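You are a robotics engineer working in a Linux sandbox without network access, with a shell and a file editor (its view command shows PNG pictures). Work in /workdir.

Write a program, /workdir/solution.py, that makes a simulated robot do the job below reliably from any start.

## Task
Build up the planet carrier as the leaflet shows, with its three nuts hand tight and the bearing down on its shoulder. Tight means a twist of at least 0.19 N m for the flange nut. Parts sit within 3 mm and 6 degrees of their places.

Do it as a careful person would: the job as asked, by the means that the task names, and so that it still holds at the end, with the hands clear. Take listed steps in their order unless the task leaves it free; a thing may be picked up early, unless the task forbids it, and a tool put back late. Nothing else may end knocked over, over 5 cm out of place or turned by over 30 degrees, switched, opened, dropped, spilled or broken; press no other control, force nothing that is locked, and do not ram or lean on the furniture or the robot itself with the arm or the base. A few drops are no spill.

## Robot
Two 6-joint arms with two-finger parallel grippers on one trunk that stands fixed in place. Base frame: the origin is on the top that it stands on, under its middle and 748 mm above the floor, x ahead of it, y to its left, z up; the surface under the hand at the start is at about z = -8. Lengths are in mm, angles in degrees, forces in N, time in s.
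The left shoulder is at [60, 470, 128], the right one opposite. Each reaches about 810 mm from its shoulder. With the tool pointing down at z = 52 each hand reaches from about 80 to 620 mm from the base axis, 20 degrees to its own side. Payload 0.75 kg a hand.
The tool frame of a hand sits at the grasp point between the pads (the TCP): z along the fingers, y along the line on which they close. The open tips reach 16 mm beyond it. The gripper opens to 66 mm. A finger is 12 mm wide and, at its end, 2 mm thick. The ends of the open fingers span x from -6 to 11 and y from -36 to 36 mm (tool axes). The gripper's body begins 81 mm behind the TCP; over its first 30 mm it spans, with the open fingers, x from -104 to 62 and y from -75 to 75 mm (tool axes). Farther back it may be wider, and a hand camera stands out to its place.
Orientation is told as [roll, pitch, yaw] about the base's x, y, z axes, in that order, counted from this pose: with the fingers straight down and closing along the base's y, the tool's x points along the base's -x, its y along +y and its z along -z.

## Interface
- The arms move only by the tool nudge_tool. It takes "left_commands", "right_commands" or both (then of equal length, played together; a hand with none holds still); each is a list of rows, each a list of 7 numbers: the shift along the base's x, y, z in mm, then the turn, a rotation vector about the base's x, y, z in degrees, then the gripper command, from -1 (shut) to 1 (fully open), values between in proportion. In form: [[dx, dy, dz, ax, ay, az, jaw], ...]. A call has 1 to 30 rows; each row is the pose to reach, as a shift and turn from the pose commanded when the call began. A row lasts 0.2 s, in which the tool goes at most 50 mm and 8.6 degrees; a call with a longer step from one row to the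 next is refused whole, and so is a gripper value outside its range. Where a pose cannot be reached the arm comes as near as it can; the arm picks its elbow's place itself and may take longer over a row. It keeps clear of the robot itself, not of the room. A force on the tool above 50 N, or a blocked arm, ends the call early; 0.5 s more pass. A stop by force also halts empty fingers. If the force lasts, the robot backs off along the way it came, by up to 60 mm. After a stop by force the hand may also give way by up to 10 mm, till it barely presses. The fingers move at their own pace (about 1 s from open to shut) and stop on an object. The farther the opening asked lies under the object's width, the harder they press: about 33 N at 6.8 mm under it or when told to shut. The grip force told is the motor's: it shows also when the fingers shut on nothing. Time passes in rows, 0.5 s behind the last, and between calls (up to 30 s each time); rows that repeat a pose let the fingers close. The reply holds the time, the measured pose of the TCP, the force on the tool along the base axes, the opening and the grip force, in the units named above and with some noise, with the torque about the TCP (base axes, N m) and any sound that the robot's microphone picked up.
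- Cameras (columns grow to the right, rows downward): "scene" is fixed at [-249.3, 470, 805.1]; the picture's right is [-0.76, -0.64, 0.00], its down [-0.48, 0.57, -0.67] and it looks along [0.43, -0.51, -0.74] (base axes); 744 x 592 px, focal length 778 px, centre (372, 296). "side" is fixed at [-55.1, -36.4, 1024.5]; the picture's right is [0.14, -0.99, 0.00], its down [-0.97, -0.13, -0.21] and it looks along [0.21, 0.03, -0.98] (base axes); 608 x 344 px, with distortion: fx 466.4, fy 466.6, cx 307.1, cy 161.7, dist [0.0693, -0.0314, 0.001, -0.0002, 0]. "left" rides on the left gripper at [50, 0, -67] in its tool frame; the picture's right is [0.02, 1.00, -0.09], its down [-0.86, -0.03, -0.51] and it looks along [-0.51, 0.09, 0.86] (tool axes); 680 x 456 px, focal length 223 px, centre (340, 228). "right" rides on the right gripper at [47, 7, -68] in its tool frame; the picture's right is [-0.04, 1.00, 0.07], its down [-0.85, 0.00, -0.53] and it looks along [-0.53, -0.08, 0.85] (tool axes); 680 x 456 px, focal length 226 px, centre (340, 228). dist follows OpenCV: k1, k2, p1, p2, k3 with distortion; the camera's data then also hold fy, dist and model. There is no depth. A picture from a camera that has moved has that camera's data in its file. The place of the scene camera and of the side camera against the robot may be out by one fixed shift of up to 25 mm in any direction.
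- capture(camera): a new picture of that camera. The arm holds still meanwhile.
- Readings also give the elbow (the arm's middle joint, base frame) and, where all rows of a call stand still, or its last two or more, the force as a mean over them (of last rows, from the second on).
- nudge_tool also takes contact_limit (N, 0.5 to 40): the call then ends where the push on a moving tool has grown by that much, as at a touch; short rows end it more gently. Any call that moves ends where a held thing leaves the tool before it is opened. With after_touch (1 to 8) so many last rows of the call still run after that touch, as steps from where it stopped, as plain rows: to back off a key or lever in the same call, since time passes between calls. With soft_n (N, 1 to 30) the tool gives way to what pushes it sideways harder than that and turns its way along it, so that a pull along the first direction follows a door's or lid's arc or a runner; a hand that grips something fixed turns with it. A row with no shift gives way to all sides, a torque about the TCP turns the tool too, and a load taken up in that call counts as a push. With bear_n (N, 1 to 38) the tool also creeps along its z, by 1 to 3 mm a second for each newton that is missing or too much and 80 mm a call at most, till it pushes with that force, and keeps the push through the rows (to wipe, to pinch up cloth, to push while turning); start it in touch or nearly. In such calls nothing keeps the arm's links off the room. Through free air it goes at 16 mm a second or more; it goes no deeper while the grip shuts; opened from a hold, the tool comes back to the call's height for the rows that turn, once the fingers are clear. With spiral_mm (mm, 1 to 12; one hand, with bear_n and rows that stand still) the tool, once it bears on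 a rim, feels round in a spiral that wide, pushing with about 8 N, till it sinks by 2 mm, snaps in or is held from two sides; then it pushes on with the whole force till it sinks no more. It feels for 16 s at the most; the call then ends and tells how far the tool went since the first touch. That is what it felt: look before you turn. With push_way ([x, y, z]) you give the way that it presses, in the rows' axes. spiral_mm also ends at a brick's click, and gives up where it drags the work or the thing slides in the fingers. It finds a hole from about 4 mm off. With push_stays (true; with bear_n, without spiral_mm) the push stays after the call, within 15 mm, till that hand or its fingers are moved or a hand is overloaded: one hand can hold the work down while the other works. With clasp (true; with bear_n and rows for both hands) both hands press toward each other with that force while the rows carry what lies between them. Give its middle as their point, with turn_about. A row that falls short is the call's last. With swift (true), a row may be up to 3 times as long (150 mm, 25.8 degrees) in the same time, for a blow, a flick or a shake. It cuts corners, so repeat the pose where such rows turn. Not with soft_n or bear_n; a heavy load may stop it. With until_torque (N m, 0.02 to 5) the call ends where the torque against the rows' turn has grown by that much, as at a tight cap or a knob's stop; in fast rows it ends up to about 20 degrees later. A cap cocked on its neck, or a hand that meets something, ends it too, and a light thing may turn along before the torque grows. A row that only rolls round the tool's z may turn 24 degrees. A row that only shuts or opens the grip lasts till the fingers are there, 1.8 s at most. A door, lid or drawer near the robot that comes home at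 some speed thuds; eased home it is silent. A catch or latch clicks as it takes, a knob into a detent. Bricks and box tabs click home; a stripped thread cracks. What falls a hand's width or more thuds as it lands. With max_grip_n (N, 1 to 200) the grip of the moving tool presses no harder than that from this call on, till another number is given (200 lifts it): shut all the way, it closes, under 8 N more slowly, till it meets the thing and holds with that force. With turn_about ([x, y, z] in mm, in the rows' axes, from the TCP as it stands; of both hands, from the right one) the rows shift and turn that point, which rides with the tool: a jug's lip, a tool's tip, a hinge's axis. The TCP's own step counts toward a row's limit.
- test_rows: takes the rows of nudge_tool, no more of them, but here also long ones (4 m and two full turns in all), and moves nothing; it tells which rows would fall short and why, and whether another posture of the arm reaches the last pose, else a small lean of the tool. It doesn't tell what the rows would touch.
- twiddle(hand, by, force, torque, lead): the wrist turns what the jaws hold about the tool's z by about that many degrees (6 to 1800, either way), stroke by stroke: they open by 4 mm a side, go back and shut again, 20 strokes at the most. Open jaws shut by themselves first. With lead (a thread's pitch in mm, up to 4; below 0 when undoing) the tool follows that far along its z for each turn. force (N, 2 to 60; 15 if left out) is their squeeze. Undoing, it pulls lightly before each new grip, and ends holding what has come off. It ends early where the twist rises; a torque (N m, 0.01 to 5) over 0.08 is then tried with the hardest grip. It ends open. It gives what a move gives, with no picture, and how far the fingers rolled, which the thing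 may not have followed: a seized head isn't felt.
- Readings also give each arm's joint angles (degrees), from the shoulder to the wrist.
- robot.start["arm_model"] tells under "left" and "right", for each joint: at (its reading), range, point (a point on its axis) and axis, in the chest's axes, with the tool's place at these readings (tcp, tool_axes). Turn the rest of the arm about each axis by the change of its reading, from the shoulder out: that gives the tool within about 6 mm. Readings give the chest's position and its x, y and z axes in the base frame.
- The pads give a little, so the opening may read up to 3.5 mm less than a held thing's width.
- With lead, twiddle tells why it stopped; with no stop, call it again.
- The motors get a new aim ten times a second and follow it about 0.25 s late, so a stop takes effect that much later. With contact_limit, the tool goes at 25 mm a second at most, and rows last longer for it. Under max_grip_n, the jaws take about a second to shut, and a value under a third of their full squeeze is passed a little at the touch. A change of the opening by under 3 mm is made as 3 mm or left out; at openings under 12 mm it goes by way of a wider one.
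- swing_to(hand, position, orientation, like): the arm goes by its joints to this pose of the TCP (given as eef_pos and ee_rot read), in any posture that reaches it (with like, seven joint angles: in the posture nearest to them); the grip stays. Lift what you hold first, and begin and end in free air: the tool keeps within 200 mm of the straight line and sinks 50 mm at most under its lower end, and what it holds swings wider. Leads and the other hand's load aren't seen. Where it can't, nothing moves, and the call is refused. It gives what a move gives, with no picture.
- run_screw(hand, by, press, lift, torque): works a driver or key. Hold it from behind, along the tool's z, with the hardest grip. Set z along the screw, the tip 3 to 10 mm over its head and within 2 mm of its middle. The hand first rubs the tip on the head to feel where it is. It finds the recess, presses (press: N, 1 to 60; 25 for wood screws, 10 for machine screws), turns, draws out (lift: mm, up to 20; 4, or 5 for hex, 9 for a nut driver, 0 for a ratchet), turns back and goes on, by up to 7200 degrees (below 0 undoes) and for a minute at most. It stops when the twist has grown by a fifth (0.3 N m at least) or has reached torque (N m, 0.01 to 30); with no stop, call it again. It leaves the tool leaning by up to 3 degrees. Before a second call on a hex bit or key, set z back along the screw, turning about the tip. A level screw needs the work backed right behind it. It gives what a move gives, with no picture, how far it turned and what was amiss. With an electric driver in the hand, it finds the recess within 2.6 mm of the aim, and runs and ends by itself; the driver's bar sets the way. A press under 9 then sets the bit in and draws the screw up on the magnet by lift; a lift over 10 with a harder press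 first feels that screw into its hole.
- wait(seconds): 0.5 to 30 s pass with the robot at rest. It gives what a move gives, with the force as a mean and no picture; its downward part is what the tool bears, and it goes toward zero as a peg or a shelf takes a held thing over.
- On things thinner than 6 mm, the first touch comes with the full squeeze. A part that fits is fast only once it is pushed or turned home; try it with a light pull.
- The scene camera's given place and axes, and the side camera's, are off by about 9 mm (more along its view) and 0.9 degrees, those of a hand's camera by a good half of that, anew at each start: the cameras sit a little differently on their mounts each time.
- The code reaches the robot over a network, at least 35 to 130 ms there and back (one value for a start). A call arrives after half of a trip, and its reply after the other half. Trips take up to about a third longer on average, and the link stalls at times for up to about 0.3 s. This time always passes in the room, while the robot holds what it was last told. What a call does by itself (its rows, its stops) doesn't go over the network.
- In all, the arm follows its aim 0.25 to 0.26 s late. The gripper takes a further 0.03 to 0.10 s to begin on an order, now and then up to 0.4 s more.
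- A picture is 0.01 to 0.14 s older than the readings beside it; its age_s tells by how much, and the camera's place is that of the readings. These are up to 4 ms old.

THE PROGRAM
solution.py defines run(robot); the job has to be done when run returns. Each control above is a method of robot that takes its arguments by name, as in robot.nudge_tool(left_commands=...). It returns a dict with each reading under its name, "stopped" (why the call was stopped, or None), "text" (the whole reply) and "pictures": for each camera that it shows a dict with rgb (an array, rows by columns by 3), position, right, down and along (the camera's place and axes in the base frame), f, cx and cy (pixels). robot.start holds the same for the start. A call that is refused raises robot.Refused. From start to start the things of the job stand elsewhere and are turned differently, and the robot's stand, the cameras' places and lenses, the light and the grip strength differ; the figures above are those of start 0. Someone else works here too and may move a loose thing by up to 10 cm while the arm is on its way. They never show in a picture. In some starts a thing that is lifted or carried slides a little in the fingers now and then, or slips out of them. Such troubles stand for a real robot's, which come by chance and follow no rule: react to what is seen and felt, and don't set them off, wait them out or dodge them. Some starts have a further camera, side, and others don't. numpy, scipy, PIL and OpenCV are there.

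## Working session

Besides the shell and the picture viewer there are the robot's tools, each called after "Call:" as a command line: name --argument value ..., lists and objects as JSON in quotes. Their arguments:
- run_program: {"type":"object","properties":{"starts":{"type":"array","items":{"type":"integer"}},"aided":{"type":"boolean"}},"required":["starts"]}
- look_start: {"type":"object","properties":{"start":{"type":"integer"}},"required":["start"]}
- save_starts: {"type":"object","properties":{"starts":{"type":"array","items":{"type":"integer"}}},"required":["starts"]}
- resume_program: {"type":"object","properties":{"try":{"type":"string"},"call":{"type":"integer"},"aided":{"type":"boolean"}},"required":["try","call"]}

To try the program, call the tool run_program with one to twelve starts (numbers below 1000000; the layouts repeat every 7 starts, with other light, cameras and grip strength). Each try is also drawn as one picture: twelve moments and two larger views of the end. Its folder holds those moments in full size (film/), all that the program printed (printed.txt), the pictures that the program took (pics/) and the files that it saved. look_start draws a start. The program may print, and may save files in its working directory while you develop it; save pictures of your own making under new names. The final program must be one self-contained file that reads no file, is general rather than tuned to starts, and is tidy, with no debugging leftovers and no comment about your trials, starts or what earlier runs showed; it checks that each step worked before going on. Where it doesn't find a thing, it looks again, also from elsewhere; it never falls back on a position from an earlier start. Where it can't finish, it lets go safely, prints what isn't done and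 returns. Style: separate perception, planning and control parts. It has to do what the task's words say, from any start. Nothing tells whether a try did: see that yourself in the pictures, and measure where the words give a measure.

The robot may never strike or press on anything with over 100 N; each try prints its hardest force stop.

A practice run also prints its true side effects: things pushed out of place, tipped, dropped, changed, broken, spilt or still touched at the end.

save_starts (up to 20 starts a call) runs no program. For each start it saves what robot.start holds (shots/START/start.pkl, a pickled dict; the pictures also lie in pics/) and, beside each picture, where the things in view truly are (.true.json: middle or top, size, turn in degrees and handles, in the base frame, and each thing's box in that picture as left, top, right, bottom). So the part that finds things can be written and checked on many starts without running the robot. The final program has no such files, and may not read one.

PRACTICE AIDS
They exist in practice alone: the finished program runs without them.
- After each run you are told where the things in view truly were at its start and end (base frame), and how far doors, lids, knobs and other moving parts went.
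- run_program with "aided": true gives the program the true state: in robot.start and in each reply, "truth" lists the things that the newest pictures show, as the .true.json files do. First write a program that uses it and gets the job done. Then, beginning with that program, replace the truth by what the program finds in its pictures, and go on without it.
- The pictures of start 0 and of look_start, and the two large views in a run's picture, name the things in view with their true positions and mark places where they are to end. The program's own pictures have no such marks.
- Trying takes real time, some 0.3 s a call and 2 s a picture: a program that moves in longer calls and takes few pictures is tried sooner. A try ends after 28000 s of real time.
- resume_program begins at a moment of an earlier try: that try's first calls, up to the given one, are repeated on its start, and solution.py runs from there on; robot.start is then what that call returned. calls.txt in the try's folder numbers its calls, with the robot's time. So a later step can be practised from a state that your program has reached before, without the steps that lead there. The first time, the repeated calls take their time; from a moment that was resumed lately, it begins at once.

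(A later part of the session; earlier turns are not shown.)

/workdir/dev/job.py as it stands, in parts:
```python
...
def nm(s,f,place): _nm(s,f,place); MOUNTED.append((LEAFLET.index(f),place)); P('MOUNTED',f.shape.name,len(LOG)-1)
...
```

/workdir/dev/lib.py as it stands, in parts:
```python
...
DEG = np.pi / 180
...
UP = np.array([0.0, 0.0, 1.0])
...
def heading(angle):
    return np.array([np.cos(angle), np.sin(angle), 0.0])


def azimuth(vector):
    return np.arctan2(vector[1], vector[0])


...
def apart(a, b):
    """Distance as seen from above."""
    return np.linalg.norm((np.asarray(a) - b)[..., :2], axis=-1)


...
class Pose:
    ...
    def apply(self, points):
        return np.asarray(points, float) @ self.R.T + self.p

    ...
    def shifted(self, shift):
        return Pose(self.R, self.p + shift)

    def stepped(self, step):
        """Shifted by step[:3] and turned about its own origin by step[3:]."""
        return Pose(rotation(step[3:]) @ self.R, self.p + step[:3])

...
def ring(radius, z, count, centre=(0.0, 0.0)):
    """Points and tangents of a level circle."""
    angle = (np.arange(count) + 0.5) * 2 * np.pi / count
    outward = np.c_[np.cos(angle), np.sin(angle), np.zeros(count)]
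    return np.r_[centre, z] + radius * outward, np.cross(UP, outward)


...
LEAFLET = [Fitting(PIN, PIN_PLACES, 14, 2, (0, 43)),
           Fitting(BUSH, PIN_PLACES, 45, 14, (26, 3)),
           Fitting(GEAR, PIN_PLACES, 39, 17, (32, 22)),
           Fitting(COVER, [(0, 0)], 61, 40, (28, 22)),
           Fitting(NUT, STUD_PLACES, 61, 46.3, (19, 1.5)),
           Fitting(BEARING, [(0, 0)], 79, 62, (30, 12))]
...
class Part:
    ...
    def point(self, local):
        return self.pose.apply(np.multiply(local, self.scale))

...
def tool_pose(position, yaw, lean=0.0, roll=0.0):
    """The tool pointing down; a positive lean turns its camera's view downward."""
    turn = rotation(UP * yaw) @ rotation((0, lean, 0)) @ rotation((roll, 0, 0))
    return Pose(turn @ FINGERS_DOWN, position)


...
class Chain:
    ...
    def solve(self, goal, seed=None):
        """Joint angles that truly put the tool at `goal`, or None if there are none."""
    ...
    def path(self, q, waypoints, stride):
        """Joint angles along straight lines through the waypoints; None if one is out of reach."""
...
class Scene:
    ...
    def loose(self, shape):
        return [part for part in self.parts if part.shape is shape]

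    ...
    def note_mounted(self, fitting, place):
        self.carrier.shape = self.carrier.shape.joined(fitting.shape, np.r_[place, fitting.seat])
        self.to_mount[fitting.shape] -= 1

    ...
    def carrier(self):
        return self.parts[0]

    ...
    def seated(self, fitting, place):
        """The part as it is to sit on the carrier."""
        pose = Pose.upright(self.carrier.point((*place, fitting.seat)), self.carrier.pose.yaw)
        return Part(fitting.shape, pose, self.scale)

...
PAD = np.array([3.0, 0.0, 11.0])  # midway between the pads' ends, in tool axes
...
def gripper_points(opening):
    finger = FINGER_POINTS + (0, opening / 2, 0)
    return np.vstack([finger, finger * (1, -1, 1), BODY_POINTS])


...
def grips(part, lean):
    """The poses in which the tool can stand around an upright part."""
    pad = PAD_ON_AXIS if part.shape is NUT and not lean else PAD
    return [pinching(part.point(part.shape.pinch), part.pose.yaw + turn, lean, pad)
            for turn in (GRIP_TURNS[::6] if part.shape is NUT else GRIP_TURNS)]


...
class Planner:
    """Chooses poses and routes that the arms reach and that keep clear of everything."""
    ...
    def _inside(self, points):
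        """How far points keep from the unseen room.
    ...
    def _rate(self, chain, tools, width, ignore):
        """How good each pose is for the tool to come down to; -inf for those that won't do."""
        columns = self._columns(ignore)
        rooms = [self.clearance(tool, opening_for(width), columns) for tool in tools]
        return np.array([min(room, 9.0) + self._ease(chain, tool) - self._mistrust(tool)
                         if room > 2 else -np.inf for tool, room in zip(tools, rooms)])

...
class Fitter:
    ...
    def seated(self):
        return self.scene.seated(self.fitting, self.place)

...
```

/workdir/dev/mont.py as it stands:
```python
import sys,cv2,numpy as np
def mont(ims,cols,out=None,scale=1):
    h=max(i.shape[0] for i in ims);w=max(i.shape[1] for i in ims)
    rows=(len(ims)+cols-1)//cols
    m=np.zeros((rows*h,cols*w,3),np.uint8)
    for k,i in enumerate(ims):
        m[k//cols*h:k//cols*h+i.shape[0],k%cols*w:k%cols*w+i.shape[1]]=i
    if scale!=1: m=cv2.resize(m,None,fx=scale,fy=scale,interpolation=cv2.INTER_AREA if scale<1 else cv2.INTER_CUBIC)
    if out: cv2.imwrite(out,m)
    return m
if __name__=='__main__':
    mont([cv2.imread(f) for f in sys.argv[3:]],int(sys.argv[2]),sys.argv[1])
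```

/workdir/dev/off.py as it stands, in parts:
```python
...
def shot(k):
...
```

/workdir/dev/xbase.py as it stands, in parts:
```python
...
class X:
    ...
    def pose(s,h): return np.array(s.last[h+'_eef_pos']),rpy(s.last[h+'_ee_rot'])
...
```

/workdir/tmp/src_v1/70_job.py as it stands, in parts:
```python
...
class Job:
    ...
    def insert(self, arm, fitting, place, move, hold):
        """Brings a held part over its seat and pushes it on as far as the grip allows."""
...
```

```bash
cd /workdir && for k in 42 43 45 46 47 48 51; do echo == $k; grep -E "tighten" runs/025_start$k/dbg.txt | awk '{print}' | sed 's/ tighten //' | cut -c1-70 | paste - - | head -14; done
```

```text
== 42
8.0 [235.5 -25.6  64. ] 15.1 0.36 0.03 17.3	17.0 [140.2  -5.8  62.7] 16.3 0.25 0.04 17.3
19.3 [140.3  -5.6  62.7] 16.5 0.34 0.04 17.3	11.8 [167.9 -99.4  64.7] 17.1 0.21 0.05 17.3
13.8 [168.  -99.4  64.7] 15.2 0.34 0.05 17.3	
== 43
-19.8 [268.5 -12.8  57.5] 19.7 0.29 0.03 15.4	-17.4 [268.6 -12.8  57.5] 19.6 0.32 0.03 15.4
101.1 [189.  -40.3  59.5] 17.5 0.18 0.02 15.4	103.8 [189.  -40.8  59.2] 16.6 0.23 0.02 15.4
106.0 [189.  -40.8  58.9] 17.4 0.22 0.02 15.4	107.6 [189.  -40.9  57.7] 25.4 0.26 0.02 15.4
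110.4 [188.9 -41.   57.6] 24.0 0.19 0.02 15.4	112.5 [188.9 -41.1  57.6] 24.2 0.33 0.02 15.4
-89.4 [245.3 -97.   58.4] 17.9 0.15 0.03 15.4	-87.4 [245.3 -97.   58.2] 17.6 0.17 0.03 15.4
-85.0 [245.3 -96.8  58.1] 16.5 0.19 0.03 15.4	-83.0 [245.1 -96.9  57.5] 23.5 0.21 0.03 15.4
-80.9 [245.2 -96.8  57.5] 24.9 0.28 0.03 15.4	-78.4 [245.2 -96.7  57.5] 22.7 0.38 0.03 15.4
== 45
-58.9 [208.5  31.8  59.5] 18.0 0.32 0.03 15.1	-56.7 [156.6 -36.2  58.1] 18.7 0.32 0.02 15.0
110.1 [245.5 -52.1  58.6] 15.2 0.2 0.035 15.0	112.4 [245.5 -52.1  58.6] 15.8 0.28 0.035 15.0
115.0 [245.4 -52.1  58.5] 16.9 0.32 0.035 15.0	116.6 [245.3 -52.2  58.3] 20.3 0.36 0.035 15.1
== 46
2.8 [271.7   9.   52.3] 16.6 0.37 0.04 15.5	-112.2 [183.   26.4  55.2] 16.2 0.24 0.05 15.5
-110.3 [183.   26.5  55.2] 16.9 0.36 0.05 15.5	-55.6 [210.2 -53.7  54.7] 18.3 0.31 0.05 15.5
-52.7 [210.3 -53.6  54.6] 19.6 0.38 0.05 15.5	
== 47
-100.8 [240.4  56.5  61.8] 18.0 0.37 0.05 16.8	120.4 [160.1  16.3  60.2] 18.4 0.37 0.05 16.8
110.2 [235.7 -41.9  60.9] 18.4 0.33 0.04 16.8	
== 48
12.3 [193.1  24.2  59.4] 18.5 0.34 0.05 15.9	73.4 [132.8 -41.9  59.4] 18.4 0.25 0.05 15.9
75.9 [132.8 -41.9  59.4] 19.8 0.33 0.05 15.9	78.4 [132.8 -42.1  59.3] 20.3 0.44 0.05 15.9
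-54.1 [213.8 -60.9  60.5] 19.9 0.34 0.05 15.9	
== 51
106.7 [254.6  32.8  59.6] 16.6 0.04 0.05 16.2	108.6 [254.5  32.8  59.5] 17.2 0.32 0.05 16.2
111.3 [254.3  32.8  59.4] 16.4 0.39 0.05 16.2	-59.9 [165.7   2.9  59.8] 16.8 0.41 0.05 16.4
100.6 [240.7 -57.5  59.6] 15.5 0.21 0.05 16.2	102.8 [240.7 -57.5  59.5] 16.6 0.26 0.05 16.2
105.8 [240.6 -57.6  59.5] 17.7 0.33 0.05 16.2	107.4 [240.6 -57.6  59.5] 24.7 0.35 0.05 16.3
```

```bash
cd /workdir && sed -n 120,275p src/30_vision.py; sed -n 1,60p src/20_kin.py
```

```text
        rows = np.arange(len(best))
        before, peak, after = (across[rows, best + i] for i in range(3))
        between = np.clip((after - before) / np.maximum(2 * peak - before - after, 1e-6), -1, 1)
        offset, strength = steps[best + 1] + 0.25 * between, clear[rows, best] ** 2
        return offset, strength / (strength + FAINT_EDGE ** 2) / (1 + (offset / spread) ** 2)

    def evidence(self, part, others=()):
        """For each shown edge point: 1 if the picture has that edge, about 0 if not."""
        points, normals = self.edges_of(part, others)
        if len(points) < 8:
            return np.zeros(0)
        _, across, along = self._profiles(self.project(points), normals, 0.5)
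        return ((across ** 2 - along ** 2) / (across ** 2 + along ** 2 + FAINT_EDGE ** 2)).mean(1)

    def match(self, part, others, spread):
        """Edge points, their gradients, the offsets to the picture's edges and the weights."""
        points, normals = self.edges_of(part, others)
        if len(points) < 8:
            return None
        offset, weight = self.nearest_edges(self.project(points), normals, spread)
        crowding = np.minimum(1, 130 / np.linalg.norm(points - self.camera.p, axis=1))
        return points, self.gradient(points, normals), offset, weight * crowding

    def from_above(self, corner, size, z, pitch):
        """The edge field on the level plane z, with `pitch` mm a pixel, and where it is valid."""
        lens = np.array([[self.focal, 0, self.centre[0]], [0, self.focal, self.centre[1]], UP])
        origin = np.r_[corner, z] - self.camera.p
        warp = lens @ self.camera.R.T @ np.column_stack([(pitch, 0, 0), (0, pitch, 0), origin])
        flags = cv2.INTER_LINEAR | cv2.WARP_INVERSE_MAP
        plane = cv2.warpPerspective(self.image, warp, size, flags=flags) * STEP
        x, y = origin[0] + pitch * np.arange(size[0]), origin[1] + pitch * np.arange(size[1])
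        steep = np.add.outer(y * y, x * x) < (1.2 * origin[2]) ** 2
        valid = np.float32(cv2.warpPerspective(self.free, warp, size, flags=flags) * steep)
        return edge_field(plane) * valid[..., None], valid


# ==================================================================================================
# Perception: finding and measuring parts
# ==================================================================================================

ON_TABLE = np.array([30.0, 30.0, 0.3, 0.1 * DEG, 0.1 * DEG, 1.0])


def agreement(part, views, others=(), doubt=4):
    """How well the pictures bear out a part at its pose: about 0.6 if it is there, 0 if not.

    `doubt` is a number of edge points that count against it from the outset.
    """
    values = np.concatenate([view.evidence(part, others) for view in views] + [[]])
    return values.sum() / (len(values) + doubt)


def echoes(part, views, others, shifts, doubt=4):
    """Like `agreement`, but coarser and quick, for each of the shifts."""
    scores, count = np.zeros(len(shifts)), doubt
    for view in views:
        points, normals = view.edges_of(part, others)
        if len(points) >= 8:
            field = view.glimpse(points, shifts).reshape(len(shifts), -1)
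            scores += field @ np.float32(doubled(normals)).ravel()
            count += len(points)
    return scores / count


def align(part, views, others, shifts, turns=(0.0,)):
    """The part under that one of the shifts and turns about its axis which fits best."""
    poses = [part.pose @ Pose.upright((0, 0, 0), turn) for turn in turns]
    scores = np.array([echoes(part.at(pose), views, others, shifts) for pose in poses])
    i, j = best_index(scores - 1e-4 * np.linalg.norm(shifts, axis=1))
    return part.at(poses[i].shifted(shifts[j]))


def level_shifts(reach, pitch=1.0):
    steps = np.arange(-reach, reach + pitch / 2, pitch)
    return box_points(steps, steps, [0])


def all_turns(shape):
    if shape.period is None:
        return (0.0,)
    return np.arange(-shape.period / 2, shape.period / 2, max(1.1 / shape.radius, 2.5 * DEG))


def all_tilts(shape):
    """Turns that tip a shape every way that it may lie, and whether it needs a prop for that."""
    step = np.clip(4.5 / np.hypot(shape.radius, shape.height / 2) / DEG, 5, 15)
    propped = [tilt for tilt in np.arange(0, max(shape.rests.values()), step)
               if min(abs(tilt - rest) for rest in shape.rests) > step / 2]
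    for tilt in list(shape.rests) + propped:
        count = 1 + int(360 * np.sin(tilt * DEG) / step)
        for way in np.arange(count) * 2 * np.pi / count:
            yield rotation(heading(way) * tilt * DEG), tilt in propped


def fit(part, views, others=(), spread=ON_TABLE, expected=None, axes=np.eye(3),
        blurs=(2.0, 1.5, 1.0, 1.0)):
    """The part moved onto the pictures' edges, within `spread` (along `axes`) of `expected`."""
    expected = expected or part.pose
    basis = np.kron(np.eye(2), axes)
    prior = basis @ np.diag(np.asarray(spread) ** -2.0) @ basis.T
    for blur in blurs:
        normal, right = prior.copy(), prior @ part.pose.step_to(expected)
        for view in views:
            matched = view.match(part, others, blur)
            if matched:
                points, gradient, offset, weight = matched
                rows = np.c_[gradient, np.cross(points - part.pose.p, gradient)]
                normal += rows.T @ (rows * weight[:, None])
                right += rows.T @ (offset * weight)
        part = part.at(part.pose.stepped(np.linalg.solve(normal, right)))
    return part


def locate(part, views, others=(), reach=4.0):
    """A part, measured anew near where it was, and how well the pictures bear it out."""
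    others = [other for other in others if other is not part]
    turns = all_turns(part.shape) if part.is_upright else (0.0,)
    part = fit(align(part, views, others, level_shifts(reach), turns), views, others)
    return part, agreement(part, views, others)


def ring_response(view, shape, scale, table, corner, size, pitch):
    """For each place on the table: the weighted sum of how well the shape's marks show there."""
    response, shown = 0.0, 0.0
    total = sum(abs(weight) for _, _, weight in shape.marks)
    for height in {mark[1] for mark in shape.marks}:
        field, valid = view.from_above(corner, size, table + height * scale, pitch)
        marks = [(r * scale / pitch, w / total) for r, z, w in shape.marks if z == height]
        steps = np.arange(-int(max(marks)[0]) - 3, int(max(marks)[0]) + 4)
        offsets = np.stack(np.meshgrid(steps, steps), axis=-1) + 1e-9
        bands = [np.exp(-0.5 * ((np.linalg.norm(offsets, axis=2) - r) / 0.7) ** 2) for r, _ in marks]
        bands = np.float32(sum(w * band / band.sum() for band, (_, w) in zip(bands, marks)))
        kernel = np.float32(doubled(unit(offsets))) * bands[..., None]
        response += sum(cv2.filter2D(field[..., i], -1, kernel[..., i]) for i in (0, 1))
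        shown += cv2.filter2D(valid, -1, np.abs(bands))
    return cv2.dilate(response, np.ones((3, 3), np.uint8)), shown


def spot(shape, views, scale, table, area, count, pitch=1.0):
    """The `count` places in an area (x, y, x, y) where the shape most seems to stand."""
    margin = shape.radius * scale + 4
    corner = np.subtract(area[:2], margin)
    size = tuple(int(n) for n in (np.add(area[2:], margin) - corner) / pitch)
    response, shown = 0.0, 0.0
    for view in views:
        one, seen = ring_response(view, shape, scale, table, corner, size, pitch)
        response, shown = response + one, shown + seen
    score = cv2.GaussianBlur(response / (shown + 0.4), (0, 0), 0.8)
    rows, columns = np.nonzero((score >= cv2.dilate(score, np.ones((11, 11), np.uint8)))
                               & (score > 0.05))
    best = np.argsort(-score[rows, columns])[:count]
    return [Part(shape, Pose.upright(np.r_[corner + pitch * np.array([x, y]), table]), scale)
            for x, y in zip(columns[best], rows[best])]


# ==================================================================================================
# Kinematics
# ==================================================================================================

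MOVING_JOINTS = [0, 1, 3, 4, 5, 6]
FINGERS_DOWN = np.diag([-1.0, 1.0, -1.0])


def tool_pose(position, yaw, lean=0.0, roll=0.0):
    """The tool pointing down; a positive lean turns its camera's view downward."""
    turn = rotation(UP * yaw) @ rotation((0, lean, 0)) @ rotation((roll, 0, 0))
    return Pose(turn @ FINGERS_DOWN, position)


def read_tool(reply, hand):
    roll, pitch, yaw = np.radians(reply[hand + "_ee_rot"])
    return tool_pose(reply[hand + "_eef_pos"], yaw, pitch, roll)


def told_angles(tool):
    """Roll, pitch and yaw in degrees, as the robot tells them."""
    turn = tool.R @ FINGERS_DOWN
    return np.degrees([np.arctan2(turn[2, 1], turn[2, 2]), -np.arcsin(turn[2, 0]),
                       azimuth(turn[:, 0])]).tolist()


def read_camera(picture):
    axes = np.column_stack([picture["right"], picture["down"], picture["along"]])
    return Pose(rotation(rotation_vector(axes)), picture["position"])


class Chain:
    """One arm: where its motors say that the tool is, and where it truly is.

    `errors` holds the difference: six joint zeros, the base's shift and turn, three link lengths,
    and the camera's shift and turn on the tool.
    """

    ERROR_SPREAD = np.repeat([0.4 * DEG, 2.5 * DEG, 3.0, 0.3 * DEG, 0.5, 5.0, 0.4 * DEG], 3)

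    def __init__(self, model, chest):
        self.axes = unit(np.array(model["axis"])[MOVING_JOINTS])
        self.pivots = np.array(model["point"])[MOVING_JOINTS] + chest
        self.rest = np.radians(model["at"])[MOVING_JOINTS]
        self.limits = np.radians(model["range"])[MOVING_JOINTS]
        self.limits[1, 0] = -55 * DEG  # leaning farther back, the arm meets its own stand
        self.rest_tool = Pose(rotation(rotation_vector(np.transpose(model["tool_axes"]))),
                              np.add(model["tcp"], chest))
        self.shoulder = self.pivots[1]
        self.errors = np.zeros(len(self.ERROR_SPREAD))
        self.told_mount = None

    def _links(self, q):
        placed, axes, pivots = Pose.upright((0, 0, 0)), [], []
        for axis, pivot, angle in zip(self.axes, self.pivots, q - self.rest):
            axes.append(placed.R @ axis)
            pivots.append(placed.apply(pivot))
            turn = rotation(axis * angle)
            placed = placed @ Pose(turn, pivot - turn @ pivot)
        return placed @ self.rest_tool, np.array(axes), np.array(pivots)
```

```bash
cd /workdir && sed -n 60,149p src/20_kin.py; sed -n 95,275p src/10_shapes.py; cat tmp/feas.py dev/off.py
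```

```text
        return placed @ self.rest_tool, np.array(axes), np.array(pivots)

    @staticmethod
    def _link_ways(tool, pivots):
        return unit(np.array([pivots[2] - pivots[1], pivots[4] - pivots[2], tool.p - pivots[4]]))

    def told_tool(self, q):
        return self._links(q)[0]

    def tool(self, q):
        tool, _, pivots = self._links(q + self.errors[:6])
        turn = rotation(self.errors[9:12])
        base = Pose(turn, self.errors[6:9] + self.shoulder - turn @ self.shoulder)
        return base @ tool.shifted(self.errors[12:15] @ self._link_ways(tool, pivots))

    def mount(self):
        return self.told_mount.stepped(self.errors[15:])

    def camera(self, q):
        return self.tool(q) @ self.mount()

    def jacobian(self, q, point):
        _, axes, pivots = self._links(q + self.errors[:6])
        return swing(axes, pivots + self.errors[6:9], point)

    def error_jacobian(self, q):
        """How the camera shifts and turns with each of the errors."""
        tool, axes, pivots = self._links(q + self.errors[:6])
        eye = tool.apply(self.mount().p)
        return np.hstack([swing(axes, pivots, eye), slide(np.eye(3)),
                          swing(np.eye(3), self.shoulder, eye), slide(self._link_ways(tool, pivots)),
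                          slide(tool.R.T), swing(tool.R.T, eye, eye)])

    def joints_of(self, told, angles):
        """Joint angles, sharpened by the tool's pose as read."""
        tool, axes, pivots = self._links(angles)
        weight = np.repeat([1.0, 1 / DEG], 3)
        rows = np.vstack([swing(axes, pivots, tool.p) * weight[:, None], np.eye(6) / DEG])
        wanted = np.r_[tool.step_to(told) * weight, np.zeros(6)]
        return angles + np.linalg.lstsq(rows, wanted, rcond=None)[0]

    def solve(self, goal, seed=None):
        """Joint angles that truly put the tool at `goal`, or None if there are none."""
        q = self._first_guess(goal) if seed is None else seed.copy()
        for _ in range(25):
            tool = self.tool(q)
            miss = tool.step_to(goal)
            if np.abs(miss[:3]).max() < 0.02 and np.abs(miss[3:]).max() < 0.01 * DEG:
                within = (q > self.limits[:, 0] + 3 * DEG) & (q < self.limits[:, 1] - 3 * DEG)
                return q if within.all() else None
            step = np.linalg.lstsq(self.jacobian(q, tool.p), miss, rcond=None)[0]
            q = q + step / max(1.0, np.abs(step).max() / 0.4)
            q[5] = wrap(q[5])
        return None

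    def reaches_easily(self, goal):
        q = self.solve(goal)
        return q is not None and q[2] > 28 * DEG

    def path(self, q, waypoints, stride):
        """Joint angles along straight lines through the waypoints; None if one is out of reach."""
        path = []
        for goal in waypoints:
            start, end = self.tool(q), self.solve(goal)
            if end is None:
                return None
            spun = (end - q)[[0, 5]] @ np.sign(self._links(q)[1][[0, 5], 2])
            spun += wrap(goal.yaw - start.yaw - spun)
            tipped = rotation_vector(rotation(-UP * spun) @ goal.R @ start.R.T)
            count = 1 + int(max(np.linalg.norm(goal.p - start.p) / stride,
                                np.linalg.norm(tipped + UP * spun) / (7.5 * DEG)))
            for share in np.arange(1, count) / count:
                pose = Pose(rotation(UP * spun * share) @ rotation(tipped * share) @ start.R,
                            start.p + share * (goal.p - start.p))
                blend = q + share * (end - q)
                on_line = self.solve(pose, blend)
                path.append(blend if on_line is None else on_line)
            path.append(end)
            q = end
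        return path

    def _first_guess(self, goal):
        q = np.radians([0.0, 10.0, 100.0, 0.0, 70.0, 0.0])
        swung = azimuth(goal.p - self.shoulder) - azimuth(self.told_tool(q).p - self.shoulder)
        q[0] = wrap(swung) * self.axes[0, 2]
        tool, axes, _ = self._links(q)
        q[5] = wrap(goal.yaw - tool.yaw) * np.sign(axes[5, 2])
        return q


        if other.period in (None, self.period):
            whole.rims = self.rims + [(points + place, tangents) for points, tangents in other.rims]
        whole.solids = np.vstack([self.solids, other.solids + np.r_[place[:2], 0, [place[2]] * 2]])
        whole.height = whole.solids[:, 4].max()
        whole.bore = self.bore if np.any(place[:2]) else 0.0
        return whole

    def outline(self, eye):
        """Points and tangents of the rims and of the walls' silhouettes as seen from `eye`."""
        sideways = unit(eye)[2] < 0.55
        curves, count = (self.rims + list(self.underside), 16) if sideways else (list(self.rims), 8)
        for x, y, radius, bottom, top in self.walls:
            toward = eye[:2] - (x, y)
            if np.hypot(*toward) < 1.5 * radius:
                continue
            levels = np.outer(bottom + (top - bottom) * np.linspace(0.1, 0.9, count), UP)
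            for side in (1, -1):
                angle = azimuth(toward) + side * np.arccos(radius / np.hypot(*toward))
                curves.append((levels + (x, y, 0) + radius * heading(angle), np.tile(UP, (count, 1))))
        return np.vstack([c[0] for c in curves]), np.vstack([c[1] for c in curves])

    def hides(self, points, eye, margin):
        """Which points lie behind or inside the body, grown by `margin`, as seen from `eye`."""
        x, y, radius, bottom, top = self.solids.T
        ray = eye - points
        rise = np.where(np.abs(ray[:, 2:]) < 1e-6, 1e-6, ray[:, 2:])
        low = np.clip((bottom - margin - points[:, 2:]) / rise, 0, 1)
        high = np.clip((top + margin - points[:, 2:]) / rise, 0, 1)
        first, last = np.minimum(low, high), np.maximum(low, high)
        dx, dy = x - points[:, :1], y - points[:, 1:2]
        run = ray[:, :1] ** 2 + ray[:, 1:2] ** 2 + 1e-9
        nearest = np.clip((dx * ray[:, :1] + dy * ray[:, 1:2]) / run, first, last)
        miss = np.hypot(dx - nearest * ray[:, :1], dy - nearest * ray[:, 1:2])
        return ((last > first) & (miss < radius + margin)).any(axis=1)


CARRIER = Shape(
    "carrier",
    rims=[ring(66, PLATE_TOP, 120), ring(66, 0, 120), ring(12.45, PLATE_TOP, 32)]
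    + [ring(8.62, PLATE_TOP, 24, c) for c in PIN_PLACES]
    + [ring(r, z, n, c) for c in STUD_PLACES
       for r, z, n in ((9.96, PLATE_TOP, 24), (9.96, POST_TOP, 24), (4.22, STUD_TOP, 16))],
    solids=[(0, 0, 66, 0, PLATE_TOP)]
    + [(*c, 9.96, PLATE_TOP, POST_TOP) for c in STUD_PLACES]
    + [(*c, 5.15, POST_TOP, STUD_TOP) for c in STUD_PLACES],
    marks=[(66, PLATE_TOP, 2), (12.45, PLATE_TOP, 1)],
    pinches=[(132, 7)], rests={0: 0}, bore=12.45, period=120 * DEG)
COVER = Shape(
    "cover",
    rims=[ring(65.18, COVER_TOP, 120), ring(65.18, 0, 120), ring(15.85, COVER_TOP, 36),
          ring(15.85, SHOULDER_TOP, 36), ring(12.6, 37.3, 36)]
    + [ring(8.39, COVER_TOP, 24, c) for c in PIN_PLACES]
    + [ring(5.39, COVER_TOP, 20, c) for c in STUD_PLACES],
    solids=[(0, 0, 65.18, 0, COVER_TOP), (0, 0, 15.85, COVER_TOP, SHOULDER_TOP),
            (0, 0, 12.4, SHOULDER_TOP, 37.3)],
    marks=[(65.18, COVER_TOP, 2), (12.4, 37.3, 1)],
    pinches=[(25, 30)], rests={0: 50}, period=120 * DEG)
PIN = Shape(
    "pin",
    rims=[ring(7.95, 41.6, 24), ring(6.85, 43, 24), ring(7.95, 1.2, 24)],
    underside=[ring(6.85, 0, 24)],
    solids=[(0, 0, 7.95, 0, 41.6), (0, 0, 6.85, 41.6, 43)],
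    marks=[(7.5, 42.2, 1)],
    pinches=[(16, 28), (16, 35), (16, 15), (16, 8)], rests={0: 10, 90: 90})
BUSH = Shape(
    "bush",
    rims=[ring(10.9, 24, 32), ring(8.1, 24, 24), ring(16, FLANGE_TOP, 40)],
    underside=[ring(16, 0, 40), ring(8.6, 0, 24)],
    solids=[(0, 0, 16, 0, FLANGE_TOP), (0, 0, 10.9, FLANGE_TOP, 24)],
    marks=[(10.6, 24, 1), (7.8, 24, 1), (16.1, FLANGE_TOP, 1)],
    pinches=[(21.5, 12), (21.5, 18), (32, 5)], rests={0: 42, 104: 128, 180: 180}, bore=8.1)
GEAR = Shape(
    "gear",
    rims=[ring(11.7, 22.3, 48), teeth(22.3)],
    underside=[ring(11.7, 0, 48), teeth(0), ridges(25, TEETH, (3, 7, 11, 15, 19))],
    solids=[(0, 0, 25, 0, 22.3)],
    marks=[(11.3, 22, 1), (22.6, 22, -1)],
    pinches=[(50, 11), (50, 18)], rests={0: 50, 90: 90}, bore=11.2, period=2 * np.pi / TEETH,
    smooth=False)
BEARING = Shape(
    "bearing",
    rims=[ring(r, 11.75, 40) for r in (23.37, 19.98, 16.09, 12.46)] + [ring(23.37, 0, 40)],
    underside=[ring(r, 0, 40) for r in (19.98, 16.09, 12.46)],
    solids=[(0, 0, 23.37, 0, 11.75)],
    marks=[(r, 11.75, 1) for r in (23.37, 19.98, 16.09, 12.46)],
    pinches=[(47, 8)], rests={0: 55, 90: 90}, bore=12.46)
NUT = Shape(
    "nut",
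    rims=[ring(5, 13, 20), ring(11, 1.5, 32),
          polygon(10.1, np.arange(6) * 60, 13, [0.2, 0.4, 0.6, 0.8])],
    underside=[ring(11, 0, 32), ring(5.3, 0, 20), ridges(10.1, 6, (3, 5, 7, 9, 11))],
    solids=[(0, 0, 11, 0, 1.5), (0, 0, 10.1, 1.5, 13)],
    marks=[(4.9, 13, 1), (9.3, 13, 1), (11, 1.5, 0.5)],
    pinches=[(17, 9), (21.5, 8)], rests={0: 45, 101: 116, 180: 180}, bore=4.9, period=60 * DEG)

KIT = {COVER: 1, BEARING: 1, GEAR: 3, BUSH: 3, NUT: 3, PIN: 3}


class Fitting(NamedTuple):
    """One step of the leaflet, at nominal size."""
    shape: Shape
    places: list  # where on the carrier these parts go
    entry: float  # height of the part's foot when it meets its counterpart
    seat: float  # height of its foot when it is home
    face: tuple  # the opening and the height at which fingertips can press it home


LEAFLET = [Fitting(PIN, PIN_PLACES, 14, 2, (0, 43)),
           Fitting(BUSH, PIN_PLACES, 45, 14, (26, 3)),
           Fitting(GEAR, PIN_PLACES, 39, 17, (32, 22)),
           Fitting(COVER, [(0, 0)], 61, 40, (28, 22)),
           Fitting(NUT, STUD_PLACES, 61, 46.3, (19, 1.5)),
           Fitting(BEARING, [(0, 0)], 79, 62, (30, 12))]

# Columns (x, y, radius, top) around the mast between the arms, and around an arm's shoulder.
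MAST = np.array([(0, 0, 56, 62), (0, 0, 52, 86), (0, 0, 40, 135), (-15, 0, 34, 175),
                 (-34, 0, 34, 220), (-58, 0, 36, 275), (-85, 0, 38, 340)], float)
SHOULDER = np.array([(0, 0, 110, 25), (0, 0, 65, 150), (0, 0, 58, 260)], float)

# One finger's silhouette in the hand's own camera, in tool axes, y counted from its pad.
FINGER = np.array([(22, 70, -52), (18, 50, -30), (14, 27, -21), (13.9, 11.59, -10),
                   (8.89, 0.37, 15.1), (8.89, 0, 15.1), (-1.26, 0, 15.1), (-21.35, 5.62, -40),
                   (-43.3, 11.75, -100), (-43.3, 150, -100), (22, 150, -52)], float)
FINGER_EDGES = ((3, 4, 14), (5, 6, 5), (6, 7, 20))


def fingers(opening):
    return [(FINGER + (0, opening / 2, 0)) * (1, side, 1) for side in (1, -1)]


class Part:
    """One part: its shape, its pose and the kit's size against the nominal one."""

    def __init__(self, shape, pose, scale):
        self.shape, self.pose, self.scale = shape, pose, scale

    def at(self, pose):
        return Part(self.shape, pose, self.scale)

    def local(self, points):
        return self.pose.inverse().apply(points) / self.scale

    def point(self, local):
        return self.pose.apply(np.multiply(local, self.scale))

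    def hides(self, points, eye, margin):
        return self.shape.hides(self.local(points), self.local(eye), margin)

    def columns(self):
        """Upright columns (x, y, radius, top) that hold its solids."""
        x, y, radius, bottom, top = self.shape.solids.T
        columns = np.vstack([np.insert(self.point(np.c_[x, y, z]), 2, radius * self.scale, axis=1)
                             for z in np.linspace(top, bottom, 1 if self.is_upright else 4)])
        columns[:, 3] += columns[:, 2] * np.sin(self.pose.tilt)
        return columns

    @property
    def skin(self):
        return self.point(self.shape.skin)

    @property
    def middle(self):
        return self.point(UP * self.shape.height / 2)

    @property
    def is_upright(self):
        return self.pose.tilt < 3 * DEG

    @property
    def radius(self):
        return self.shape.radius * self.scale

    @property
    def height(self):
        return self.shape.height * self.scale

    @property
    def width(self):
        return self.shape.width * self.scale


import sys; sys.path.insert(0,'dev')
from off import *
for k in map(int,sys.argv[1:]):
    st,ch,S,T=shot(k); Pl=Planner(S); t0=time.time(); out=[]; nm={c:h[0] for h,c in ch.items()}
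    lf=[e for e in T.values() if e['name']=='leaflet'][0]; LP=Pose.upright((*lf['centre'][:2],S.table),(lf['yaw']+90)*DEG); W,D,H=lf['size']
    def lead(c,path,w):
        m=1e9
        for q in path:
            p=LP.inverse().apply(c.tool(q).apply(gripper_points(w)))
            d=-(p[:,0]+D/2)*np.sin(55*DEG)+p[:,2]*np.cos(55*DEG)
            m=min(m,np.maximum.reduce([d,np.abs(p[:,1])-W/2,p[:,2]-H]).min())
        return m
    Q={c:c.solve(home(c)) for c in ch.values()}
    allp=S.parts; S.parts=allp[:1]
    for c in ch.values():
        cal=list(Pl.calibration_poses(c)); sv=list(Pl.survey_poses(c,Lookout._own_half(c),0,130)); q=Q[c]; m=1e9
        for p in cal+sv:
            path=Pl.route(c,q,p,66,None,33.); q=path[-1]; m=min(m,lead(c,path,66))
        out.append('cal%d sv%d h%d L%d'%(len(cal),len(sv),max(p.p[2] for p in sv),m))
    S.parts=allp; LM=[]
    def go(m,end):
        c=m.chain; g=m.part.pose@m.grip; w=m.opening
        p1=Pl.route(c,Q[c],g.shifted(UP*45),w,None,33.)
        c1=min(Pl.clearance(c.tool(q),w) for q in p1)
        S.parts.remove(m.part); ld=m.part.at(m.grip.inverse())
        p2=Pl.route(c,c.solve(g),m.release.shifted(UP*end),m.part.width,ld,20.); Q[c]=p2[-1]
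        c2=min(Pl.clearance(c.tool(q),m.part.width) for q in p2); LM.append(lead(c,p1+p2+[c.solve(g),c.solve(m.release)],w))
        lean=round(180-g.tilt/DEG)
        if apart(g.p,c.shoulder)<230 and abs(c.solve(g)[5])>.2: out.append('{r%d q%d}'%(apart(g.p,c.shoulder),c.solve(g)[5]/DEG))
        return '%s%s%s'%(nm[c],'/%d'%lean if lean else '', '(c%d,%d,r%d,%d)'%(c1,c2,len(p1),len(p2)) if min(c1,c2)<5 or max(len(p1),len(p2))>36 else '')
    for f in LEAFLET:
        out.append(f.shape.name)
        for pl in f.places:
            seated=S.seated(f,pl)
            if not S.loose(f.shape): out.append('none'); continue
            m=Pl.plan_mounting(S.loose(f.shape),seated)
            if m is None:
                m=next(filter(None,(Pl.plan_rescue(p,seated) for p in S.loose(f.shape))),None)
                if m is None: out.append('STUCK%s'%[p.pose.p[:2].tolist() for p in S.loose(f.shape)]); S.parts.remove(S.loose(f.shape)[0]); continue
                out.append('shift:'+go(m,36)+'o%d t%.0f'%(m.opening-m.width,(m.release@m.grip.inverse()).tilt/DEG)); m.part.pose=m.release@m.grip.inverse(); S.parts.append(m.part)
                m=Pl.plan_mounting(S.loose(f.shape),seated)
            out.append(go(m,36+(f.entry-f.seat)))
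            if f.shape is NUT:
                a,b=Pl.roll_range(m.chain,m.chain.solve(m.release.shifted(UP*9)),30*S.scale); out[-1]+='[%d]'%((b-a)/DEG)
            S.note_mounted(f,pl)
    print(k,' '.join(out),'L%d %.0fs'%(min(LM),time.time()-t0),flush=True)
"""offline helpers: load(run) -> L, chains, scene, mk(i) view of call i"""
import sys,pickle,time; sys.path.insert(0,'/workdir/dev')
from lib import *
from mont import mont
np.set_printoptions(precision=2,suppress=True,linewidth=220)
SH={s.name:s for s in list(KIT)+[CARRIER]}
import glob,json
def load(run,state=None):
    L=pickle.load(open(f'/workdir/runs/{run}/log.pkl','rb')); st=L[0][2]
    A,table,scale,parts,model=pickle.load(open(f'/workdir/runs/{state or run}/state.pkl','rb'))[:5]
    ch={h:Chain(model[h],st['chest position']) for h in HANDS}; S=Scene(ch.values())
    for h,a in zip(HANDS,A): ch[h].errors=a[0]; ch[h].told_mount=Pose(a[1],a[2])
    S.table,S.scale=table,scale; S.parts=[Part(SH[n],Pose(R,p),scale) for n,R,p in parts]
    files=sorted((f for f in glob.glob(f'/workdir/runs/{run}/pics/*.png') if not f.split('/')[-1].startswith('000_')),key=lambda f:int(f.split('/')[-1].split('_')[0]))
    def qof(i,h):
        rd=next(d for _,_,d in L[i::-1] if 'left_eef_pos' in d)
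        return ch[h].joints_of(read_tool(rd,h),np.radians(rd[h+'_joint angles'])[MOVING_JOINTS]),rd
    def mk(i):
        h=L[i][1]['camera']; q,rd=qof(i,h)
        pic=dict(L[i][2]['pictures'][h])
        if 'rgb' not in pic: pic['rgb']=cv2.imread(files[mk.all.index(i)])[...,::-1]
        v=View(pic,ch[h],q,rd[h+'_opening']); v.rgb=np.asarray(pic['rgb']); v.n=i; v.hand=h
        return v
    mk.q=qof; mk.all=[i for i,l in enumerate(L) if l[0]=='capture' and l[1]['camera'] in HANDS]
    return L,ch,S,mk
def draw(view,parts,k=2,others=None,crop=None):
    im=cv2.resize(np.ascontiguousarray(view.rgb[...,::-1]),None,fx=k,fy=k,interpolation=cv2.INTER_CUBIC)
    for p in parts:
        pts,_=view.edges_of(p,parts if others is None else others)
        if len(pts):
            for u in (view.project(pts)+.5)*k-.5: cv2.circle(im,tuple(int(v) for v in np.round(u*8)),8,(0,255,0),-1,cv2.LINE_AA,3)
    if crop is not None:
        c,w=crop; u=(view.project(np.array(c))+.5)*k
        im=cv2.getRectSubPix(im,(w,w),(float(int(u[0]))+.5,float(int(u[1]))+.5))
    return im
def moves(L,ch,h,aim,qof):
    """per nudge of hand h: i, aim, q, tau (Nm)"""
    c=ch[h]; T=c.told_tool(aim); out=[]; e=c.errors
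    for i,(n,k,d) in enumerate(L):
        if n=='nudge_tool' and h+'_commands' in k:
            r=np.array(k[h+'_commands'][-1]); T=T.stepped(np.r_[r[:3],r[3:6]*DEG]); q=qof(i,h)[0]
            c.errors=e*0; a=c.solve(T,q); J=c.jacobian(q,c.tool(q).p); c.errors=e
            tau=-J.T@np.r_[np.array(d[h+'_ft_force'])/1000,d[h+'_torque']]
            out.append((i,a,q,tau,J))
    return out

NAMES={'planet carrier':CARRIER,'carrier cover':COVER,'blue-sealed bearing':BEARING,'planet gear':GEAR,'flanged bush':BUSH,'flange nut':NUT,'planet pin':PIN}
def shot(k):
    st=pickle.load(open(f'/workdir/shots/{k}/start.pkl','rb')); T={}
    for f in glob.glob(f'/workdir/shots/{k}/pics/*.true.json'):
        d=json.load(open(f))
        for e in d.get('things',d): T[tuple(e['centre'])]=e
    ch={h:Chain(st['arm_model'][h],st['chest position']) for h in HANDS}
    for h in HANDS: ch[h].told_mount=read_tool(st,h).inverse()@read_camera(st['pictures'][h])
    S=Scene(ch.values()); c=[e for e in T.values() if e['name']=='planet carrier'][0]
    S.scale=c['size'][0]/132.7; S.table=c['foot_top_z'][0]
    for n,sh in NAMES.items():
        S.parts+=[Part(sh,Pose.upright((*e['centre'][:2],S.table),(e['yaw']+90)*DEG),S.scale) for e in T.values() if e['name'].split()[-1]==n.split()[-1]]
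    return st,ch,S,T

def scans(run):
    L,ch,S,mk=load(run); SC=pickle.load(open(f'/workdir/runs/{run}/scans.pkl','rb'))
    def setup(j):
        name,ids,tiles,least,parts,mounted,res=SC[j]
        S.parts=[Part(SH[n],Pose(R,p),S.scale) for n,R,p in parts]
        for fi,pl in mounted: S.note_mounted(LEAFLET[fi],pl)
        T={}
        for i in ids:
            for e in L[i][2].get('truth') or []:
                if e['name'].split()[-1]==name: T[tuple(e['centre'])]=e
        return SH[name],[mk(i) for i in ids],np.array(tiles),least,list(T.values()),[Part(SH[name],Pose(*r),S.scale) for r in res]
    return L,ch,S,mk,SC,setup
```

```bash
cd /workdir && ls runs/025_start36/film | head -20; python3 - <<'E'
import cv2,numpy as np
a=cv2.imread('start0/pics/000_scene.png'); b=cv2.imread('start0/pics/000_side.png')
a=cv2.resize(a,None,fx=1.5,fy=1.5); b=cv2.resize(b,None,fx=1116/608,fy=1116/608)
cv2.imwrite('tmp/v.jpg',np.vstack([a,b]))
E
```

```text
00_0s.png
01_54s.png
02_105s.png
03_188s.png
04_289s.png
05_443s.png
06_712s.png
07_877s.png
08_1082s.png
09_1332s.png
10_1638s.png
11_1992s.png
```

View /workdir/tmp/v.jpg

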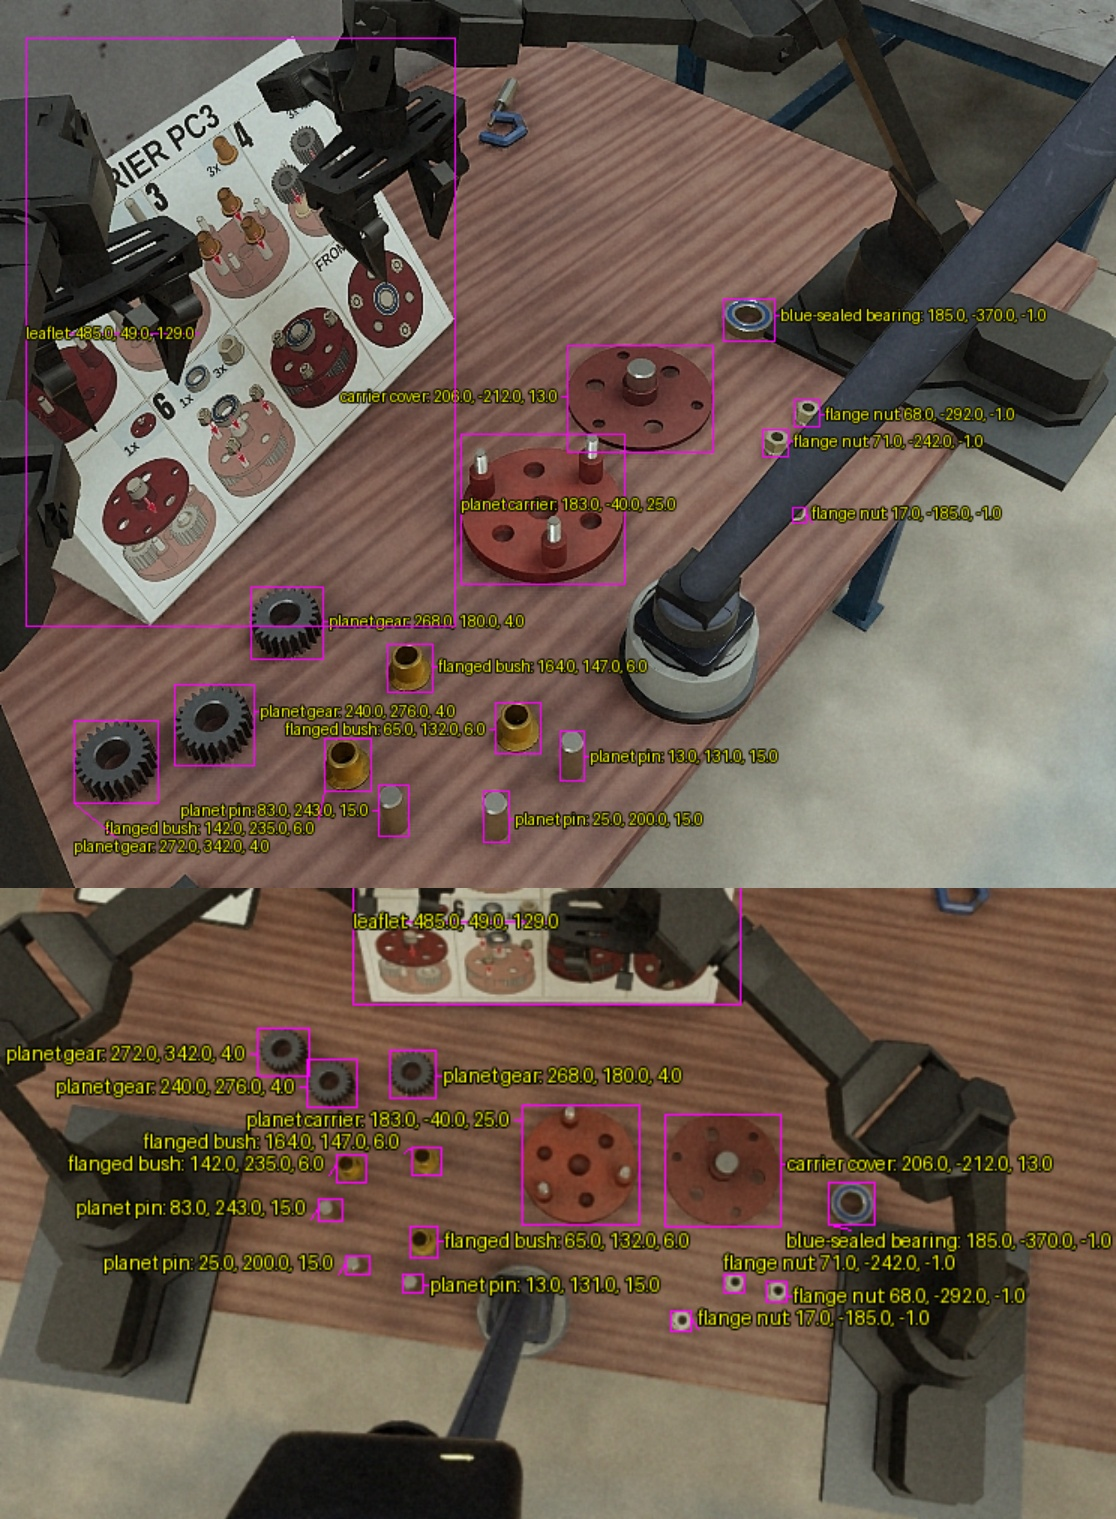

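```bash
cd /workdir && cat > tmp/t50.py <<'E'
import sys; sys.path.insert(0,'dev')
from off import *
from scipy.spatial.distance import cdist
for k in map(int,sys.argv[1:]):
    st,ch,S,T=shot(k); Pl=Planner(S); nm={c:h[0] for h,c in ch.items()}
    Pl._inside(np.zeros((1,3)))
    for f in LEAFLET[:4]:
        for pl in f.places:
            if S.loose(f.shape): S.parts.remove(S.loose(f.shape)[0])
            S.note_mounted(f,pl)
    f=LEAFLET[4]; t0=time.time()
    pres={}
    pts=[p for i,p in enumerate(S.carrier.point(ring(56,45,12)[0])) if i%4!=2]
    for c in ch.values():
        cand=[];meta=[]
        for p in pts:
            a=azimuth(p-c.shoulder)
            for d,tilt,roll in itertools.product((-75,-50,-25,0,25,50,75),(25,40,55),(0,60,-60,120,-120)):
                t=tool_pose((0,0,0),a+roll*DEG).stepped(np.r_[0,0,0,heading(a+(d-90)*DEG)*tilt*DEG])
                t=t.shifted(p+UP*14-t.apply(PAD)); cand.append(t); meta.append((p,d,tilt,roll))
        r=Pl._rate(c,cand,0,()); pres[c]=[(t,m) for t,m,x in zip(cand,meta,r) if x>-np.inf]
    for pl in f.places:
        nut=S.seated(f,pl); out=[]
        for c,h in itertools.permutations(ch.values()):
            tools=grips(nut,0.); r=Pl._rate(c,tools,nut.width,()); best=(-1,)
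            for t,x in zip(tools,r):
                if x==-np.inf: continue
                A=t.apply(gripper_points(36))
                for u,m in pres[h]:
                    if apart(m[0],nut.pose.p)<60: continue
                    g=cdist(A[::2],u.apply(gripper_points(0))[::2]).min()
                    if g>best[0]: best=(round(g),round(apart(m[0],nut.pose.p)),m[1:],(h.solve(u)[3:]/DEG).round().tolist(),round(c.solve(t)[5]/DEG))
            out.append('%s %s'%(nm[c],best))
        print(k,nut.pose.p[:2].round(),' | '.join(out),flush=True)
E
timeout 550 python3 tmp/t50.py 35 36 37 38 39 40 41
```

```text
Traceback (most recent call last):
  File "/workdir/tmp/t50.py", line 5, in <module>
    st,ch,S,T=shot(k); Pl=Planner(S); nm={c:h[0] for h,c in ch.items()}
              ~~~~^^^
  File "/workdir/dev/off.py", line 49, in shot
    st=pickle.load(open(f'/workdir/shots/{k}/start.pkl','rb')); T={}
                   ~~~~^^^^^^^^^^^^^^^^^^^^^^^^^^^^^^^^^^^^^^
FileNotFoundError: [Errno 2] No such file or directory: '/workdir/shots/35/start.pkl'
```

```bash
cd /workdir && ls shots | sort -n | tr '\n' ' '; nproc; for k in 0 1 2 3 4 5 6; do (timeout 500 python3 tmp/t50.py $k > tmp/o50_$k.txt 2>&1 &) ; done; sleep 100; cat tmp/o50_*.txt
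```

```text
0 1 2 3 4 5 6 7 8 9 10 11 12 13 14 15 16 17 18 19 21 23 24 25 27 28 29 30 31 32 33 34 37 44 51 58 65 72 79 86 2
0 [236. -21.] l (68, 115, (-25, 55, 120), [-108.0, 35.0, -6.0], -150) | r (25, 71, (25, 55, 0), [-103.0, 31.0, 105.0], 109)
0 [140.  -4.] l (54, 115, (25, 55, 0), [107.0, 34.0, -112.0], 100) | r (22, 71, (-50, 55, -60), [74.0, 53.0, -131.0], 120)
0 [173. -95.] l (-1,) | r (66, 115, (-50, 55, -60), [74.0, 53.0, -131.0], 113)
1 [265. -22.] l (60, 101, (-25, 55, 60), [-108.0, 35.0, 53.0], 112) | r (34, 101, (75, 40, -60), [-41.0, 78.0, -36.0], 140)
1 [182. -44.] l (27, 101, (50, 55, 60), [75.0, 53.0, -136.0], -58) | r (25, 62, (-50, 55, -60), [72.0, 53.0, -128.0], -151)
1 [ 243. -105.] l (-1,) | r (54, 101, (-25, 55, 0), [100.0, 30.0, -99.0], 138)
2 [251.  35.] l (49, 108, (-25, 55, 0), [-106.0, 33.0, 110.0], 57) | r (24, 108, (75, 40, -60), [-42.0, 75.0, -33.0], -42)
2 [166.   2.] l (24, 66, (50, 55, 60), [76.0, 54.0, -137.0], 128) | r (17, 66, (-25, 55, 0), [106.0, 32.0, -108.0], -94)
2 [237. -55.] l (-1,) | r (59, 108, (25, 55, 0), [-105.0, 32.0, 108.0], 136)
3 [207.  29.] l (55, 100, (25, 55, 0), [107.0, 34.0, -111.0], 155) | r (12, 100, (75, 40, -60), [-42.0, 76.0, -34.0], -69)
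3 [156. -38.] l (12, 61, (50, 40, 60), [54.0, 47.0, -114.0], -138) | r (28, 100, (-25, 55, 0), [101.0, 30.0, -102.0], -66)
3 [240. -48.] l (24, 61, (-50, 55, 0), [-76.0, 54.0, 78.0], 94) | r (54, 100, (25, 55, 0), [-104.0, 32.0, 106.0], 104)
4 [270.   9.] l (49, 102, (-25, 55, 0), [-107.0, 32.0, 109.0], 83) | r (27, 63, (25, 55, -60), [-107.0, 33.0, 50.0], 108)
4 [186.  27.] l (54, 102, (50, 55, 60), [75.0, 53.0, -134.0], -148) | r (12, 102, (-75, 25, -120), [26.0, 73.0, -137.0], -2)
4 [213. -55.] l (11, 102, (-75, 25, 60), [-26.0, 74.0, -43.0], -148) | r (50, 102, (-25, 55, 0), [107.0, 32.0, -109.0], -128)
5 [244.  59.] l (64, 112, (-25, 55, 0), [-104.0, 32.0, 106.0], 121) | r (-1,)
5 [159.  19.] l (29, 69, (75, 55, 60), [57.0, 74.0, -110.0], 133) | r (35, 69, (-50, 55, 120), [76.0, 54.0, 41.0], -156)
5 [236. -35.] l (29, 112, (-75, 55, 60), [-56.0, 80.0, -26.0], 126) | r (66, 112, (25, 55, -60), [-106.0, 34.0, 51.0], 133)
6 [187.  20.] l (60, 105, (-25, 55, 60), [-108.0, 35.0, 54.0], -150) | r (11, 105, (75, 40, 120), [-41.0, 77.0, 144.0], -61)
6 [126. -44.] l (25, 65, (75, 55, 0), [57.0, 73.0, -56.0], 159) | r (54, 105, (-50, 55, 0), [73.0, 53.0, -68.0], 125)
6 [212. -66.] l (-1,) | r (33, 84, (-25, 55, 60), [103.0, 32.0, -45.0], -127)
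```

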